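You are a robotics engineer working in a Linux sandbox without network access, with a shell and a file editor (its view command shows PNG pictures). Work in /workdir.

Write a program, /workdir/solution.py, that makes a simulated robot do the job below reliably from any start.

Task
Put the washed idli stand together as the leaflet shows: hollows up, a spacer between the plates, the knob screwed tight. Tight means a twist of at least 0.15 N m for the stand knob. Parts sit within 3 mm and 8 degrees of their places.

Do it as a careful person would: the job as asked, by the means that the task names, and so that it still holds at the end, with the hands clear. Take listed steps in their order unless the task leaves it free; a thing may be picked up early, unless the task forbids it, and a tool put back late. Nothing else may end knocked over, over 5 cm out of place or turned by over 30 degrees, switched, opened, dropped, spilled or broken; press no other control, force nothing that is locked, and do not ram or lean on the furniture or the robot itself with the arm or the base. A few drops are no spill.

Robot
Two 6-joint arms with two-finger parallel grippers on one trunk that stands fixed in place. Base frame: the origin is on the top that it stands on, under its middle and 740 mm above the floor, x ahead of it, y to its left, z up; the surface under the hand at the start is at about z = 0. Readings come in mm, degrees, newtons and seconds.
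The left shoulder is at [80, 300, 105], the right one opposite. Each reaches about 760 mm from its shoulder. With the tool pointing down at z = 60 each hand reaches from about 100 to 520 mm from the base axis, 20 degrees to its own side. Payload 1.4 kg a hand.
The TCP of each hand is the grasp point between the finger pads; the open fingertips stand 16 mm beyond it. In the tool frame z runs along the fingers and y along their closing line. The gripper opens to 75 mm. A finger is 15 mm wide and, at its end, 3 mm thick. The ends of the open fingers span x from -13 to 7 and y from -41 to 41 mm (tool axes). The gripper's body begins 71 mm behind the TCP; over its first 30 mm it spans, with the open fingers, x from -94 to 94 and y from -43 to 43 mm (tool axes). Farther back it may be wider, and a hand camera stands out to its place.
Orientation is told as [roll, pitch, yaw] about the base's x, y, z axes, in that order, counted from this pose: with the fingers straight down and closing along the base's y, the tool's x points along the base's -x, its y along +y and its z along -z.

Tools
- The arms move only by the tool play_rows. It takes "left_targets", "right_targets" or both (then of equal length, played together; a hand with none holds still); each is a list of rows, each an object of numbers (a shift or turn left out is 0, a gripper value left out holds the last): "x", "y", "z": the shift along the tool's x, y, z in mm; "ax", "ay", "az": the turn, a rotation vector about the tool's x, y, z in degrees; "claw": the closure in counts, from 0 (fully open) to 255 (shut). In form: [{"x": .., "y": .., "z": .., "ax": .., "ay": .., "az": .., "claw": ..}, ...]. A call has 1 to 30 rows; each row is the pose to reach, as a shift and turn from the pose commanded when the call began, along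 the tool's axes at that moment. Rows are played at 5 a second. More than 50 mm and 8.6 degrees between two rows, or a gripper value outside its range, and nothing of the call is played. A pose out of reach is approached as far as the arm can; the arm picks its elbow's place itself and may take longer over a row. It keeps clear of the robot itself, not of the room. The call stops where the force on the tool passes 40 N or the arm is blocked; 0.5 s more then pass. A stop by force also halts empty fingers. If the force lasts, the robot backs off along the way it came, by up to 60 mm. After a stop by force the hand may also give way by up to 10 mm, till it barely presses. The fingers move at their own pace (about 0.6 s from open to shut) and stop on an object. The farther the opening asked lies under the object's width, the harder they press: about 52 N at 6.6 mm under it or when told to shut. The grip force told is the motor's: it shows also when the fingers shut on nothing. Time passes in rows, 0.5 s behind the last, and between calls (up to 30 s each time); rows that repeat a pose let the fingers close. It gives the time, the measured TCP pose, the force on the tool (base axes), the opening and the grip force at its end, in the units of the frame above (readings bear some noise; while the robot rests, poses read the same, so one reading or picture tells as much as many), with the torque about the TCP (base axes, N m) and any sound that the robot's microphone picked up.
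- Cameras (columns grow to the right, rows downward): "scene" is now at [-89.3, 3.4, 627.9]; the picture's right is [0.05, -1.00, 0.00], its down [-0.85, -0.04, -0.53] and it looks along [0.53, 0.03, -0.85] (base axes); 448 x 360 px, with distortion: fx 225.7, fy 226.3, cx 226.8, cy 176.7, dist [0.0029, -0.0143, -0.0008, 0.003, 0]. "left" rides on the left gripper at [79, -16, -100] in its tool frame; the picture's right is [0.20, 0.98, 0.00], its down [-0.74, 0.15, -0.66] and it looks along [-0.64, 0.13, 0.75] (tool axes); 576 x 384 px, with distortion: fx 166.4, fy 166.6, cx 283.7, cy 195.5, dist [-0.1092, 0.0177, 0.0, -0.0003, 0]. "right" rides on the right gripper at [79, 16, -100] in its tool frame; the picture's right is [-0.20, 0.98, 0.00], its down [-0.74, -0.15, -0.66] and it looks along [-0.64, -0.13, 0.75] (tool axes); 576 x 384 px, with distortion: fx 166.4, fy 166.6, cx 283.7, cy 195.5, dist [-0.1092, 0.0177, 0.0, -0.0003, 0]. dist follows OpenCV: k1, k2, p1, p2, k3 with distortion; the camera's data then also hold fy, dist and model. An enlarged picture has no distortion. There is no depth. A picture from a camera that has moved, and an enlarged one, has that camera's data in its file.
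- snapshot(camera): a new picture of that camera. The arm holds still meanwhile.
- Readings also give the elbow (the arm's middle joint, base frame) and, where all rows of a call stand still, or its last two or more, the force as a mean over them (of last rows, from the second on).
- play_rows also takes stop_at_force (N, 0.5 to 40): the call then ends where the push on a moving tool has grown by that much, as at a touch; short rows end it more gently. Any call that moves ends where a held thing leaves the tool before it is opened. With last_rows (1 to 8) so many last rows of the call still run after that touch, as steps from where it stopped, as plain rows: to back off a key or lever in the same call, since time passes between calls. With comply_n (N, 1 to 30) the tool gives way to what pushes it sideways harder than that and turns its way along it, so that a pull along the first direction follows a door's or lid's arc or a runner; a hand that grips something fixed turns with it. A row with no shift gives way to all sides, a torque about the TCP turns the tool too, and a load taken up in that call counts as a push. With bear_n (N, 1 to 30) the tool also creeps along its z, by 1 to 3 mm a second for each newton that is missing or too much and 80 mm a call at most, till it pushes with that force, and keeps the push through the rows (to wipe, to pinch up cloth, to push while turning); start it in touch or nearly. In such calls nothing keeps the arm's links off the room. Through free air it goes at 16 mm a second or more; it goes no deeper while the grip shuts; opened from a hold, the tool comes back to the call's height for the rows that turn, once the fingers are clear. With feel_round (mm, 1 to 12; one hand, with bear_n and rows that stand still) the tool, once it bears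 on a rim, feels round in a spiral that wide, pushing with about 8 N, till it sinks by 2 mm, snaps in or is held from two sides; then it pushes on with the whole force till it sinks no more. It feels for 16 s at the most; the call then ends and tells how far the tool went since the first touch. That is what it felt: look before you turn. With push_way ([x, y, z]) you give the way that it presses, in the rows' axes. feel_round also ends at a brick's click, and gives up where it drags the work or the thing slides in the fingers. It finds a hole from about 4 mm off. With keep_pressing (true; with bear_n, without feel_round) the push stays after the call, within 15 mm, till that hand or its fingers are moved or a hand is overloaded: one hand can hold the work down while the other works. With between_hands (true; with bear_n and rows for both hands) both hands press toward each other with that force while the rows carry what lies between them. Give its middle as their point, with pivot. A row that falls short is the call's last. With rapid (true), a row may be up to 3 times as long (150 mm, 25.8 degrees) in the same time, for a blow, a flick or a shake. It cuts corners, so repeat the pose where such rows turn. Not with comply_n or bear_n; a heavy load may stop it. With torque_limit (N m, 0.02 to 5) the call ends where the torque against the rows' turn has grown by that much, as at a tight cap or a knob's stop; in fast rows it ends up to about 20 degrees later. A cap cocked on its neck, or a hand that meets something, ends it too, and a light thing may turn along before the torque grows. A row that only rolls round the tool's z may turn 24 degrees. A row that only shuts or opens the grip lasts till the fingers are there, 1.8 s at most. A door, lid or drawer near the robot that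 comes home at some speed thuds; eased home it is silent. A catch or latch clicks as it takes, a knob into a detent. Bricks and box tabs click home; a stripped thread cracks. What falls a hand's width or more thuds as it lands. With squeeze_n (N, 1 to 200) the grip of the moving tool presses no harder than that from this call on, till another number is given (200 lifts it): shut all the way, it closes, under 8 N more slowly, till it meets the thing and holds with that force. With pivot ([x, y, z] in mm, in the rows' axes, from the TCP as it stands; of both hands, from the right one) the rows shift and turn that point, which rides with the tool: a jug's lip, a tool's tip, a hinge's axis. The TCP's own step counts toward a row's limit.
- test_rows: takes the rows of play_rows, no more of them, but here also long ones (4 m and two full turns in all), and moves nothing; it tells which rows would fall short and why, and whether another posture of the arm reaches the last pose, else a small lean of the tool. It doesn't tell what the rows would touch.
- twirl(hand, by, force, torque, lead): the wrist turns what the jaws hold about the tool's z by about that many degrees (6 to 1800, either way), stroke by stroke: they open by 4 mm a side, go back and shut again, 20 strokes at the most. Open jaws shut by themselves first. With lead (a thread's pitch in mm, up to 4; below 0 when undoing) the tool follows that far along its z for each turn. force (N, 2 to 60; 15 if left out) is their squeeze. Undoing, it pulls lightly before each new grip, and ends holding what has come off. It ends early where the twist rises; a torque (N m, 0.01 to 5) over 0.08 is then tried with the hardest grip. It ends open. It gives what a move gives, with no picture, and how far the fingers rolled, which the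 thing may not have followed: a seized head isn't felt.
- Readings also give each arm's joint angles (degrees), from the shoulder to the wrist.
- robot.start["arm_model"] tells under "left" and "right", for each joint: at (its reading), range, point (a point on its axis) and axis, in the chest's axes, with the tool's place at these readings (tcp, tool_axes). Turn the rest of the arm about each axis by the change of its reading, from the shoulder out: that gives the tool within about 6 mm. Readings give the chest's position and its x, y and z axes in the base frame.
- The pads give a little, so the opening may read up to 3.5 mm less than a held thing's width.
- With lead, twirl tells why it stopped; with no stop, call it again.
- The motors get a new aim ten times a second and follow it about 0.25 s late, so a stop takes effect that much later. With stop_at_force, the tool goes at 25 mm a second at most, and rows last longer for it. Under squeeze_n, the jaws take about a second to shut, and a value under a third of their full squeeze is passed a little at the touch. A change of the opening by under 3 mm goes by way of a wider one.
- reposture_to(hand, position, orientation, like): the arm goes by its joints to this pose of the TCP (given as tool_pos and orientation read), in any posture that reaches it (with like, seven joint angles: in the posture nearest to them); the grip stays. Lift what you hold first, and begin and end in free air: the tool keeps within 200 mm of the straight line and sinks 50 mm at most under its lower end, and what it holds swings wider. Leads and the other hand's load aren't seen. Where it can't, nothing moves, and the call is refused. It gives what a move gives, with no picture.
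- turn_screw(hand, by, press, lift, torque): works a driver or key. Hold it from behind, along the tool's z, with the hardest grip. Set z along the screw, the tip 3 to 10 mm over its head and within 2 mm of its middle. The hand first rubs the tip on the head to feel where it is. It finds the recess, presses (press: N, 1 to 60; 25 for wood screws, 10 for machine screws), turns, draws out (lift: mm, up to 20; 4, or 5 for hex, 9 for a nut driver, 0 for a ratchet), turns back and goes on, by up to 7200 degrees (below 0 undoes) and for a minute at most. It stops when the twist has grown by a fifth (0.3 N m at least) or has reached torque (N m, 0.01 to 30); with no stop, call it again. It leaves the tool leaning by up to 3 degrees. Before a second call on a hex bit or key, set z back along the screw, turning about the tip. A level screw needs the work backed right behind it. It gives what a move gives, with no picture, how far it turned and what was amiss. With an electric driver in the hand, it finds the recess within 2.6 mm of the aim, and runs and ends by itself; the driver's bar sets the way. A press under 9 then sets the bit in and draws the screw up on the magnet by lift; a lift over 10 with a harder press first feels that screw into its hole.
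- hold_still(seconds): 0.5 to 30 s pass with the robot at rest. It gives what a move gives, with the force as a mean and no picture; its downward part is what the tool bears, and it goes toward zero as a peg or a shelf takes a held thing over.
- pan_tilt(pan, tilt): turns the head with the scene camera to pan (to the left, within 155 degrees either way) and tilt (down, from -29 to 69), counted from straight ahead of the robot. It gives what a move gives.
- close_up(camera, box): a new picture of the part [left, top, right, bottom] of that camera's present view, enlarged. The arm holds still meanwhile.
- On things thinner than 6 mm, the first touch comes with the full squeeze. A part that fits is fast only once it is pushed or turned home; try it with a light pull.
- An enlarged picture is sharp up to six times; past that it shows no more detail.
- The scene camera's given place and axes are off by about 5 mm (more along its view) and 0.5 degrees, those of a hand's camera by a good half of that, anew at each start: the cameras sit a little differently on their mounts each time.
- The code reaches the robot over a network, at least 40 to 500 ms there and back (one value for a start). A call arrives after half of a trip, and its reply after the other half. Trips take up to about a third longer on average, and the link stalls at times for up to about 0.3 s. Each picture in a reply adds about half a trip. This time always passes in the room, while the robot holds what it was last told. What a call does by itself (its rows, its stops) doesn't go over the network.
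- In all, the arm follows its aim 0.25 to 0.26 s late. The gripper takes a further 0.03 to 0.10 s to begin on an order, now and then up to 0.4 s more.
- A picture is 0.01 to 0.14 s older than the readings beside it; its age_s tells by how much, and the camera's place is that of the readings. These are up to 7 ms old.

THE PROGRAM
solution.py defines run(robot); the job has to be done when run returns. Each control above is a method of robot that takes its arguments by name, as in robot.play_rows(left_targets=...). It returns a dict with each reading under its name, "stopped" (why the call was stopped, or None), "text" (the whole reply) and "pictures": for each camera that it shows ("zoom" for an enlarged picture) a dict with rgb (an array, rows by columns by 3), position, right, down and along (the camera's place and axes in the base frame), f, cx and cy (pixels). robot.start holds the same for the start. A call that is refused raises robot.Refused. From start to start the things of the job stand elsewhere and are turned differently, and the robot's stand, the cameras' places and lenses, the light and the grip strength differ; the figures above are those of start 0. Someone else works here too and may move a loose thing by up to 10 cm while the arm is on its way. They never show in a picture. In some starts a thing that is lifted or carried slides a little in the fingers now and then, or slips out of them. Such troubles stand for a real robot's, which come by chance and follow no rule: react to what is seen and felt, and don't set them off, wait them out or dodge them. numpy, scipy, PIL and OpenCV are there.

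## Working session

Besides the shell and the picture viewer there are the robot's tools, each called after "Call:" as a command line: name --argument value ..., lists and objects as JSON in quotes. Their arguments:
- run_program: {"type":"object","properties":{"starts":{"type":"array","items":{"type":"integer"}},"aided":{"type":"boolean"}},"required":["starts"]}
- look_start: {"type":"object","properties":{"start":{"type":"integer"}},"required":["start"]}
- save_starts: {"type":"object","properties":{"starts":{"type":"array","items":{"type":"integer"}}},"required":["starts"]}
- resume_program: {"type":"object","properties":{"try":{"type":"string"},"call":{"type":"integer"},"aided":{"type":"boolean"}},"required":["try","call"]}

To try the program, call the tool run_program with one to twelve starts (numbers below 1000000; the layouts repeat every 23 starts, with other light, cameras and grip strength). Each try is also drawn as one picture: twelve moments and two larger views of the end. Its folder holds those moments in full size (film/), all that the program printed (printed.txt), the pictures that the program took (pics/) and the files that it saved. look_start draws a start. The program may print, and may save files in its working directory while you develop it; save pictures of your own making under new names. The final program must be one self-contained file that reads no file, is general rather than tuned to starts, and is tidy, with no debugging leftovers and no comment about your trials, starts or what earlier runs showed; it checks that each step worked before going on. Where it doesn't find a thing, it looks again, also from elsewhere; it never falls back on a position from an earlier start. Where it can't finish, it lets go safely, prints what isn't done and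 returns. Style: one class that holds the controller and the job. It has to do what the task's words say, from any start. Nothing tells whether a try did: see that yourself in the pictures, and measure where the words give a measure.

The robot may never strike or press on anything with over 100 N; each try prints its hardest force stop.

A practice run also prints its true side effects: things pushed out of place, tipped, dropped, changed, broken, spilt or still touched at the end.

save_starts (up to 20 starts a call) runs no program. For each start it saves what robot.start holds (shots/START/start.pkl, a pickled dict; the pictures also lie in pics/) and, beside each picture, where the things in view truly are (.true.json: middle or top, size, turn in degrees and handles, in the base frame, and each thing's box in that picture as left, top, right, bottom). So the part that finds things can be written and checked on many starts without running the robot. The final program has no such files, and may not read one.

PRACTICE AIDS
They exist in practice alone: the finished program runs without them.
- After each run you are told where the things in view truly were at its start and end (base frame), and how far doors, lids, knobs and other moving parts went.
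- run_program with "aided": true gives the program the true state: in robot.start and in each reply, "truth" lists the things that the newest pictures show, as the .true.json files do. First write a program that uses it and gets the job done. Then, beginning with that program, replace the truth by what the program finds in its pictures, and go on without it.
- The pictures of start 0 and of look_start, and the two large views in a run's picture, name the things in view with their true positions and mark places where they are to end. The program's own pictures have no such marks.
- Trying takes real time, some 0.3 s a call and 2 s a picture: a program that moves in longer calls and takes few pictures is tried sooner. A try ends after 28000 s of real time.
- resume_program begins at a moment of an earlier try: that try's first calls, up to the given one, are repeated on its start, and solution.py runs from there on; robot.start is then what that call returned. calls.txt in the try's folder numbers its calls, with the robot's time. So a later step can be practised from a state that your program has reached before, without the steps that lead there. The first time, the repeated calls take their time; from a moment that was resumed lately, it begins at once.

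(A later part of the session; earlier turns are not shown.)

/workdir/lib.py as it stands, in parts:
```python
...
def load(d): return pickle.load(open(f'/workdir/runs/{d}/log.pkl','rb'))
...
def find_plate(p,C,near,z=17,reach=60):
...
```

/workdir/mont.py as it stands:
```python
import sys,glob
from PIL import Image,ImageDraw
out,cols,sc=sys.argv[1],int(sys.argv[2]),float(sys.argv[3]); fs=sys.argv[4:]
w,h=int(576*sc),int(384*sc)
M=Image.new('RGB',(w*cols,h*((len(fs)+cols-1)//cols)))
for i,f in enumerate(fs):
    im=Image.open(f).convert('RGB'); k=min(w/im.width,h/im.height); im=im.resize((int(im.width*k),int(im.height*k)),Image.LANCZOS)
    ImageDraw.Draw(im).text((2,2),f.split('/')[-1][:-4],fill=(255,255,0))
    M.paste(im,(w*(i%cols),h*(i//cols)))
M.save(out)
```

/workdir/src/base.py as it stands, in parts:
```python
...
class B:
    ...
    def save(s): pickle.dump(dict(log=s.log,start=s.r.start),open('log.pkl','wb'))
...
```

```bash
cd /workdir
cat > src/a_geom.py <<'E'
"""Assembles the idli stand: plates and spacers onto the rod in turn, then the knob, screwed tight."""
import cv2
import numpy as np
from scipy.optimize import least_squares
from scipy.spatial.transform import Rotation

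HANDS = ('left', 'right')
JOINTS = [0, 1, 3, 4, 5, 6]
DOWN = np.diag([-1.0, 1.0, -1.0])
UP = np.array([0.0, 0.0, 1.0])
PARK = np.array([0.0, -40.0, 130.0, 15.0, 90.0, 0.0])

# Sizes of the parts in mm. A plate's frame lies in the middle of its deck, its x through a hollow.
PLATE_R, DECK, RIM = 80.0, 13.5, 10.5
TRAY_FLOOR = 4.0
STEAM_HOLES = np.array([[r * np.cos(a + k * np.pi / 2), r * np.sin(a + k * np.pi / 2), 0.0] for k in range(4)
                        for r, a in ((54, np.pi / 4), (67, np.pi / 4 - 0.1), (67, np.pi / 4 + 0.1))])


def rot(vector):
    """The rotation matrix of a rotation vector in degrees."""
    return cv2.Rodrigues(np.radians(np.asarray(vector, float)))[0]


def rotvec(matrix):
    return np.degrees(cv2.Rodrigues(np.ascontiguousarray(matrix))[0].ravel())


def pose(position, rotation=np.eye(3)):
    frame = np.eye(4)
    frame[:3, :3], frame[:3, 3] = rotation, position
    return frame


def inv(frame):
    return pose(-frame[:3, :3].T @ frame[:3, 3], frame[:3, :3].T)


def apply(frame, points):
    return np.asarray(points, float) @ frame[:3, :3].T + frame[:3, 3]


def nudge(frame, step):
    """The frame shifted by step[:3] and turned about its own origin by step[3:]."""
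    return pose(frame[:3, 3] + step[:3], rot(step[3:6]) @ frame[:3, :3])


def shifted(frame, shift):
    return pose(frame[:3, 3] + shift, frame[:3, :3])


def gap(goal, frame):
    """The step that nudges frame onto goal."""
    return np.r_[goal[:3, 3] - frame[:3, 3], rotvec(goal[:3, :3] @ frame[:3, :3].T)]


def yaw_of(frame):
    return np.degrees(np.arctan2(frame[1, 0], frame[0, 0]))


def wrap(angle, period):
    return (angle + period / 2) % period - period / 2


def apart(a, b):
    """The level distance between two points."""
    return float(np.hypot(a[0] - b[0], a[1] - b[1]))


def ring(radius, height=0.0, count=24):
    angle = np.arange(count) * 2 * np.pi / count
    return np.c_[radius * np.cos(angle), radius * np.sin(angle), np.full(count, float(height))]


def attitude(heading, tilt=0.0, lean=0.0):
    """Tool axes with the fingers tilted from straight down toward the heading, and leant sideways."""
    return rot([0, 0, heading]) @ rot([0, -tilt, 0]) @ rot([lean, 0, 0]) @ DOWN


def camera_frame(picture):
    axes = np.column_stack([picture['right'], picture['down'], picture['along']])
    return pose(picture['position'], Rotation.from_matrix(axes).as_matrix())


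def pixels(picture, points):
    """Where points, given in the camera's frame, show in the picture."""
    depth = np.maximum(points[..., 2], 1.0)
    x, y = points[..., 0] / depth, points[..., 1] / depth
    if 'dist' in picture:
        k1, k2 = picture['dist'][:2]
        square = np.minimum(x * x + y * y, 9.0)
        x, y = (v * (1 + square * (k1 + square * k2)) for v in (x, y))
    return np.stack([picture['f'] * x + picture['cx'], picture.get('fy', picture['f']) * y + picture['cy']], -1)


def project(picture, points):
    return pixels(picture, apply(inv(picture['frame']), points))


def on_plane(picture, frame, places, height):
    """Where the rays through these pixels meet the plane z = height, for a camera at frame."""
    rays = np.c_[(places - [picture['cx'], picture['cy']]) / picture['f'], np.ones(len(places))] @ frame[:3, :3].T
    return frame[:3, 3] + rays * ((height - frame[2, 3]) / rays[:, 2])[:, None]


def sample(image, places):
    places = places.astype(np.float32)
    return cv2.remap(image, places[..., 0], places[..., 1], cv2.INTER_LINEAR, borderMode=cv2.BORDER_REPLICATE)


class Unfinished(Exception):
    """A step of the job could not be done."""


E
cat > src/b_arm.py <<'E'
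class IdliStand:
    """The controller and the job. Poses are 4 x 4 matrices in the base frame, in mm and degrees."""

    def __init__(self, robot):
        self.robot = robot
        self.reading = robot.start
        self.links = {hand: self.read_links(hand) for hand in HANDS}
        self.lens = robot.start['pictures']
        self.mount = {hand: inv(self.told_tool(hand)) @ camera_frame(self.lens[hand]) for hand in HANDS}
        self.head = camera_frame(self.lens['scene'])
        self.head_error = np.eye(4)
        self.error = {hand: np.zeros(24) for hand in HANDS}
        self.held = {hand: None for hand in HANDS}
        self.loose = {'plate': [], 'spacer': [], 'knob': []}
        self.foot = None
        self.stack = []

    # ---- kinematics ----

    def read_links(self, hand):
        model = self.robot.start['arm_model'][hand]
        chest = np.array(self.robot.start['chest position'])
        axes = np.array(model['axis'])[JOINTS]
        return {'at': np.array(model['at'])[JOINTS], 'range': np.array(model['range'])[JOINTS],
                'point': np.array(model['point'])[JOINTS] + chest,
                'axis': axes / np.linalg.norm(axes, axis=1)[:, None],
                'tool': pose(np.array(model['tcp']) + chest,
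                             Rotation.from_matrix(np.array(model['tool_axes']).T).as_matrix())}

    def chain(self, hand, joints):
        """The tool's pose as the robot reckons it, with each joint's axis and a point on it."""
        links, frame, axes, points = self.links[hand], np.eye(4), [], []
        for axis, point, angle in zip(links['axis'], links['point'], joints - links['at']):
            axes.append(frame[:3, :3] @ axis)
            points.append(apply(frame, point))
            turn = rot(axis * angle)
            frame = frame @ pose(point - turn @ point, turn)
        return frame @ links['tool'], np.array(axes), np.array(points)

    def true_tool(self, hand, joints, error=None):
        """The tool's pose with the errors of the arm's seat, its joints' zeros and their sag put right."""
        error = self.error[hand] if error is None else error
        tool, axes, points = self.chain(hand, joints)
        lever = np.sum(np.cross(UP, apply(tool, [0, 0, -120]) - points) * axes, axis=1) / 100
        seat = pose(self.links[hand]['point'][0])
        return nudge(seat, error[:6]) @ inv(seat) @ self.chain(hand, joints + error[6:12] + error[12:18] * lever)[0]

    def true_camera(self, hand, joints, error=None):
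        error = self.error[hand] if error is None else error
        return self.true_tool(hand, joints, error) @ nudge(self.mount[hand], error[18:])

    def jacobian(self, hand, joints):
        tool, axes, points = self.chain(hand, joints)
        return np.vstack([np.radians(np.cross(axes, tool[:3, 3] - points)).T, axes.T])

    def solve(self, hand, goal, seed=None, spare=2.0):
        """Joint readings that bring the tool to goal, or None if that leaves less than spare to a joint's end."""
        joints = np.array([0.0, 10, 95, 60, 90, 0]) if seed is None else np.array(seed)
        for _ in range(30):
            miss = gap(goal, self.true_tool(hand, joints))
            if np.abs(miss).max() < 0.02:
                joints[[0, 5]] = wrap(joints[[0, 5]], 360)
                return joints if self.spare(hand, joints) >= spare else None
            jacobian = self.jacobian(hand, joints)
            step = np.linalg.solve(jacobian.T @ jacobian + 1e-3 * np.eye(6), jacobian.T @ miss)
            joints = joints + step * min(1.0, 25 / np.abs(step).max())
        return None

    def spare(self, hand, joints):
        low, high = self.links[hand]['range'].T
        return min(np.minimum(joints - low, high - joints).min(), joints[2] - 22)

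    def told_tool(self, hand):
        turn = Rotation.from_euler('xyz', self.reading[hand + '_orientation'], degrees=True).as_matrix()
        return pose(self.reading[hand + '_tool_pos'], turn @ DOWN)

    def joints(self, hand, told=None):
        """The joint readings, refined by the finer reading of the tool's pose."""
        joints = np.array(self.reading[hand + '_joint angles'])[JOINTS]
        miss = gap(self.told_tool(hand) if told is None else told, self.chain(hand, joints)[0])
        weight = np.array([1, 1, 1, 2, 2, 2])
        jacobian = self.jacobian(hand, joints) * weight[:, None]
        return joints + np.linalg.solve(jacobian.T @ jacobian + 0.5 * np.eye(6), jacobian.T @ (miss * weight))

    def tool(self, hand):
        return self.true_tool(hand, self.joints(hand))

    def bearing(self, hand, point):
        """The direction from the arm's seat to a point."""
        seat = self.links[hand]['point'][0]
        return np.degrees(np.arctan2(point[1] - seat[1], point[0] - seat[0]))

    # ---- moving ----

    def call(self, control, **arguments):
        reply = getattr(self.robot, control)(**arguments)
        if 'left_tool_pos' in reply:
            self.reading = reply
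        return reply

    def play(self, hand, postures, **options):
        """Plays one row for each posture. Returns why the arm was stopped, or None."""
        for first in range(0, len(postures), 30):
            start = self.told_tool(hand) if first == 0 else self.chain(hand, postures[first - 1])[0]
            steps = [inv(start) @ self.chain(hand, joints)[0] for joints in postures[first:first + 30]]
            rows = [dict(zip(('x', 'y', 'z', 'ax', 'ay', 'az'), map(float, gap(step, np.eye(4))))) for step in steps]
            stopped = self.call('play_rows', **{hand + '_targets': rows}, **options)['stopped']
            if stopped:
                return stopped
        return None

    def sweep(self, hand, postures, stride=36.0):
        """Rows along straight lines in joint space through the postures, eased in and out."""
        fine = np.vstack([np.linspace(a, b, 30) for a, b in zip(postures, postures[1:])])
        tools = [self.chain(hand, joints)[0] for joints in fine]
        steps = np.array([gap(b, a) for a, b in zip(tools, tools[1:])])
        cost = np.maximum(np.linalg.norm(steps[:, :3], axis=1) / stride, np.linalg.norm(steps[:, 3:], axis=1) / 7.5)
        way = np.r_[0, np.cumsum(cost + 1e-9)]
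        count = int(np.ceil(way[-1])) + 2
        pace = np.minimum(1.0, 0.4 * np.minimum(np.arange(1, count + 1), np.arange(count, 0, -1)))
        return [np.array([np.interp(mark, way, column) for column in fine.T])
                for mark in np.cumsum(pace) / pace.sum() * way[-1]]

    def line(self, hand, goal, stride=12.0, **options):
        """Moves the tool straight to goal. Returns why it was stopped, or None."""
        joints, start = self.joints(hand), self.tool(hand)
        step = gap(goal, start)
        count = int(max(np.linalg.norm(step[:3]) / stride, np.linalg.norm(step[3:]) / 6)) + 1
        postures = []
        for part in np.arange(1, count + 1) / count:
            joints = self.solve(hand, nudge(start, step * part), joints, spare=-1.0)
            if joints is None:
                return 'out of reach'
            postures.append(joints)
        return self.play(hand, postures, **options)

    def settle(self, hand, goal, within=0.6, tries=5):
        """Creeps up to goal against the joints' friction. Returns the distance that is left."""
        for attempt in range(tries + 1):
            miss = gap(goal, self.tool(hand))
            left = max(np.linalg.norm(miss[:3]), 0.7 * np.linalg.norm(miss[3:]))
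            if left < within or attempt == tries or self.line(hand, goal):
                return left

    def claw(self, hand, opening, **options):
        """Sets the fingers to an opening in mm and returns the opening that they come to."""
        row = {'claw': int(round(255 * (1 - np.clip(opening, 0, 75) / 75)))}
        return self.call('play_rows', **{hand + '_targets': [row, row]}, **options)[hand + '_opening']

    # ---- pictures ----

    def camera(self, name):
        return self.head @ self.head_error if name == 'scene' else self.true_camera(name, self.joints(name))

    def enlarge(self, name, box):
        """An enlarged picture, with the camera's corrected pose under 'frame'."""
        picture = dict(self.call('close_up', camera=name, box=[int(round(v)) for v in box])['pictures']['zoom'])
        picture['told'] = camera_frame(picture)
        if name == 'scene':
            picture['frame'] = picture['told'] @ self.head_error
        else:
            picture['joints'] = self.joints(name, picture['told'] @ inv(self.mount[name]))
            picture['frame'] = self.true_camera(name, picture['joints'])
        picture['colour'] = picture['rgb'].astype(np.float32)
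        picture['grey'] = picture['colour'].mean(axis=2)
        return picture

    def look(self, name, points):
        """An enlarged picture of the part of the view that holds these points."""
        full = np.array(self.lens[name]['rgb'].shape[1::-1], float)
        places = np.clip(pixels(self.lens[name], apply(inv(self.camera(name)), points)), 0, full)
        low, high = places.min(axis=0), places.max(axis=0)
        size = full * np.clip(((high - low) / full).max(), 1 / 6, 1)
        corner = np.clip((low + high - size) / 2, 0, full - size)
        return self.enlarge(name, np.r_[corner, corner + size])

E
cat > exp3.py <<'E'
import pickle
class X(IdliStand):
    def enlarge(self,name,box):
        p=super().enlarge(name,box)
        self.log.append(dict(tag=self.tag,cam=name,pic={k:v for k,v in p.items() if k not in('colour','grey')},read={k:v for k,v in self.reading.items() if k!='pictures'}))
        return p
    def go(self,h,q):
        return self.play(h,self.sweep(h,[self.joints(h),q]))
def run(robot):
    s=X(robot); s.log=[]
    tr=lambda n:[np.array(t['centre'],float) for t in robot.start['truth'] if n in t['name']]
    for h in HANDS: print(s.go(h,PARK), s.joints(h))
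    s.tag='park'; s.call('snapshot',camera='scene')
    foot=tr('foot')[0]*[1,1,0]; knob=tr('knob')[0]; pl=tr('plate')[0]; sp=tr('spacer')[0]
    def view(h,tgt,dist,z,tilt,dh=0):
        hd=s.bearing(h,tgt)+dh; R=attitude(hd,tilt); c=np.r_[tgt[:2]-dist*np.array([np.cos(np.radians(hd)),np.sin(np.radians(hd))]),z]
        T=pose(c-R@s.mount[h][:3,3],R); q=s.solve(h,T); print(T[:3,3],q)
        if q is not None: s.go(h,q); s.call('hold_still',seconds=0.5)
        return q is not None
    h='left'
    s.tag='foot'; s.look('scene',foot+np.r_[ring(70),ring(10,135)])
    if view(h,foot,175,175,25):
        s.look(h,foot+np.r_[ring(70),ring(10,135)]); s.look(h,foot+[[0,0,120]]); s.look(h,foot+[[0,0,20]]); s.look(h,foot+ring(70))
    if view(h,foot,170,110,35):
        s.look(h,foot+np.r_[ring(70),ring(10,135)]); s.look(h,foot+[[0,0,120]]); s.look(h,foot+[[0,0,20]]); s.look(h,foot+ring(70))
    s.go(h,PARK)
    s.tag='grip'
    s.go('right',s.solve('right',pose([300,-130,200],attitude(90,45))))
    for hd in (0,-90):
        s.go('left',s.solve('left',pose([260,130,140],attitude(hd,0))))
        s.look('right',np.array([[260,130,110],[260,130,330],[160,130,220],[360,130,220]]))
    s.go('left',PARK); s.go('right',PARK)
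    s.tag='knob'
    if view('right',knob,170,100,30): s.look('right',[knob])
    s.go('right',PARK)
    s.tag='plate'
    if view('left',pl,130,110,25): s.look('left',[pl]); s.look('left',pl+ring(90))
    s.go('left',PARK)
    s.tag='fing'
    for o in (75,40,18,0):
        print(o,s.claw('left',o)); s.look('left',apply(s.tool('left'),[[0,-50,20],[0,50,20],[0,0,-40]]))
    pickle.dump(dict(log=s.log,start=robot.start),open('log.pkl','wb'))
E
cat src/a_geom.py src/b_arm.py exp3.py > solution.py
```

```text
(no output)
```

Call:
run_program --starts '[21]' --aided true

```text
start 21: the program ran to its end; ended at 60 s after 41 calls; force stops 0; side effects: none; picture: runs/007_start21/film.png
truly, at the start (base frame, mm): idli stand foot middle [447.0, -85.0, 65.0], turned -176.0 degrees; idli plate middle [278.0, 281.0, 16.0], turned -80.0 degrees; spacer sleeve middle [407.0, 124.0, 12.0], turned 126.0 degrees; idli plate middle [290.0, -265.0, 16.0], turned -70.0 degrees; spacer sleeve middle [249.0, -513.0, 12.0], turned 167.0 degrees; idli plate middle [416.0, 418.0, 16.0], turned -40.0 degrees; idli plate middle [450.0, -375.0, 16.0], turned -30.0 degrees; stand knob middle [474.0, -230.0, 24.0], turned -90.0 degrees; light green tray middle [370.0, -320.0, 6.0], turned -90.0 degrees; green tray middle [347.0, 350.0, 6.0], turned -80.0 degrees; leaflet middle [645.0, 0.0, 133.0], turned -90.0 degrees
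truly, at the end (base frame, mm): idli stand foot middle [447.0, -85.0, 65.0], turned -176.0 degrees; idli plate middle [278.0, 281.0, 16.0], turned -80.0 degrees; spacer sleeve middle [407.0, 124.0, 12.0], turned 126.0 degrees; idli plate middle [290.0, -265.0, 16.0], turned -70.0 degrees; spacer sleeve middle [249.0, -513.0, 12.0], turned 167.0 degrees; idli plate middle [416.0, 418.0, 16.0], turned -40.0 degrees; spacer sleeve middle [228.0, 388.0, 16.0], turned 46.0 degrees; idli plate middle [450.0, -375.0, 16.0], turned -30.0 degrees; stand knob middle [474.0, -230.0, 24.0], turned -90.0 degrees; light green tray middle [370.0, -320.0, 6.0], turned -90.0 degrees; green tray middle [347.0, 350.0, 6.0], turned -80.0 degrees; leaflet middle [645.0, 0.0, 133.0], turned -90.0 degrees
None [ 2.00331501e-04 -3.98597055e+01  1.29721746e+02  1.54267539e+01
  8.97200683e+01 -1.60288030e-01]
None [-3.46447369e-02 -3.97348017e+01  1.29564300e+02  1.54489498e+01
  8.97717451e+01  5.02978937e-02]
[415.24744901 -30.39130103 116.93023698] [42.81225718 35.55185515 60.57794808 58.88334411 89.13643237 -1.85930388]
[424.71088909 -39.81071374  72.60334238] [42.73933582 28.98564111 84.18990903 31.8424024  88.78469542 -1.74019446]
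[ 425.94848311 -254.94134563   52.98721394] [  6.64530119   6.27941852 116.99105     26.75153605  88.53002149
  -2.54447996]
[263.45612134 298.64143363  51.93023698] [ -0.39306062 -28.38245079 143.31220874  40.16707674  87.7240006
  -4.89631817]
75 75.0
40 40.0
18 17.8
0 0.0
```

```bash
cd /workdir; d=$(ls -d runs/* | tail -1); echo $d; python3 mont.py v/m.png 4 0.8 $(ls $d/pics/*.png | tail -n +4)
```

```text
runs/007_start21
```

View /workdir/v/m.png

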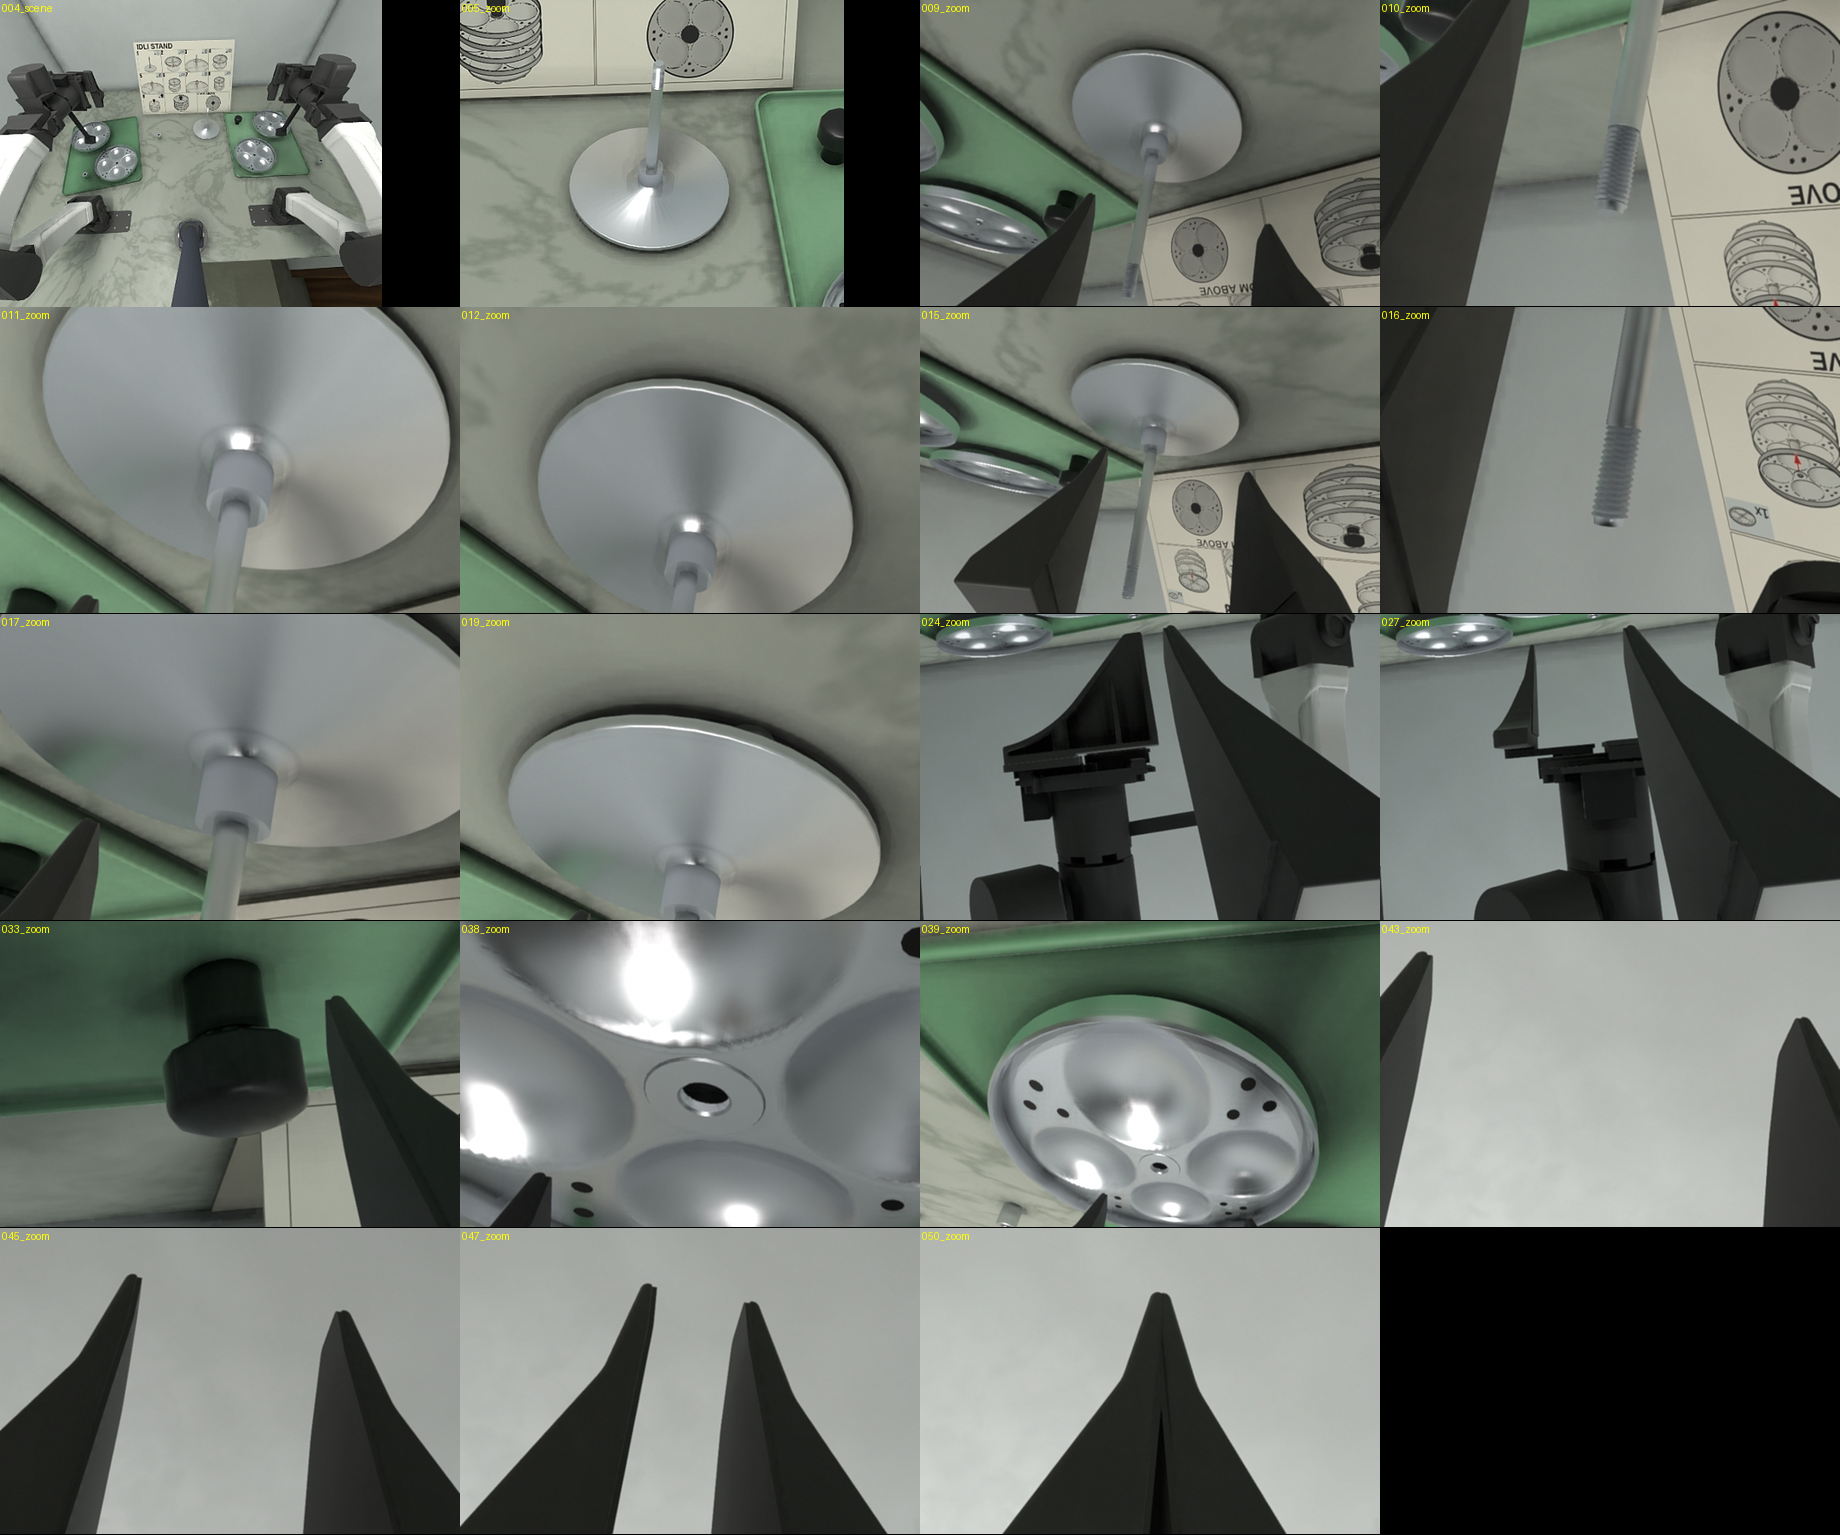

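```bash
cd /workdir; cat > geo.py <<'E'
import lib,pickle
from lib import find_plate,load
exec(open('src/a_geom.py').read())
np.set_printoptions(precision=2,suppress=True,linewidth=160)
from PIL import Image,ImageDraw
L=load('007_start21')['log']
def rect(p,C,o,ex,ey,xr,yr,k,grid):
    X,Y=np.meshgrid(np.arange(xr[0],xr[1],1/k),np.arange(yr[1],yr[0],-1/k))
    P=o+X[...,None]*ex+Y[...,None]*ey
    im=sample(p['rgb'],pixels(p,apply(inv(C),P))); im=np.clip((im/255.)**0.7*255,0,255).astype(np.uint8)
    im=Image.fromarray(im); d=ImageDraw.Draw(im)
    for x in range(-200,201,grid):
        u=(x-xr[0])*k; v=(yr[1]-x)*k
        d.text((u+1,0),str(x),fill=(255,255,0)); d.text((0,v),str(x),fill=(255,255,0))
        for y in range(-200,201,grid): w=(yr[1]-y)*k; d.ellipse([u-1,w-1,u+1,w+1],fill=(255,0,0))
    return im
def side(p,C,o,*a):
    n=C[:3,3]-o; n[2]=0; n/=np.linalg.norm(n); print('elev',C[2,3]-o[2],apart(C[:3,3],o)); return rect(p,C,o,np.cross(UP,n),UP,*a)
for i,e in enumerate(L): print(i,e['tag'],end='; ')
p=L[13]['pic']; T,m,uv,rms=find_plate(p,p['frame'],np.array([278,281,16])); print(m.sum(),rms); C=inv(T)
ims=[rect(L[12]['pic'],C,np.array([0,0,0.5]),np.eye(3)[0],np.eye(3)[1],(-15,15),(-15,15),15,2)]
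n=C[:3,3]*[1,1,0]; n/=np.linalg.norm(n)
ims.append(side(p,C,80*n,(-20,20),(-10,20),12,2))
ims.append(side(p,C,-78.5*n,(-20,20),(-10,20),12,2))
f=np.array([447,-85,0.])
p=L[6]['pic']; ims.append(side(p,p['frame'],f,(-20,20),(95,145),12,2))
p=L[7]['pic']; ims.append(side(p,p['frame'],f,(-20,20),(0,50),12,2))
p=L[11]['pic']; ims.append(side(p,p['frame'],np.array([474,-230,0.]),(-28,28),(-10,60),9,4))
M=Image.new('RGB',(1500,1100))
for i,im in enumerate(ims): M.paste(im,(i%3*490,i//3*460))
M.save('v/m.png')
g=[]
for i,(ex) in ((9,np.array([-1.,0,0])),(10,np.array([-1.,0,0]))):
    e=L[i]; r=e['read']; p=e['pic']; o=np.array(r['left_tool_pos'])+([0,-40,0] if i==9 else [0,0,0])
    g.append(rect(p,p['frame'],o,ex,UP,(-120,120),(-30,220),3,20))
M=Image.new('RGB',(1440,750)); M.paste(g[0],(0,0)); M.paste(g[1],(720,0)); M.save('v/m2.png')
E
python3 geo.py
```

```text
0 foot; 1 foot; 2 foot; 3 foot; 4 foot; 5 foot; 6 foot; 7 foot; 8 foot; 9 grip; 10 grip; 11 knob; 12 plate; 13 plate; 14 fing; 15 fing; 16 fing; 17 fing; 9 0.049339841748415394
elev 87.98168244968078 45.62622036556921
elev 87.98168244968078 204.1262203655692
elev 108.01752788681162 168.40924632157592
elev 108.01783087471506 168.40903189875323
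elev 99.36518981894476 169.74313806716694
```

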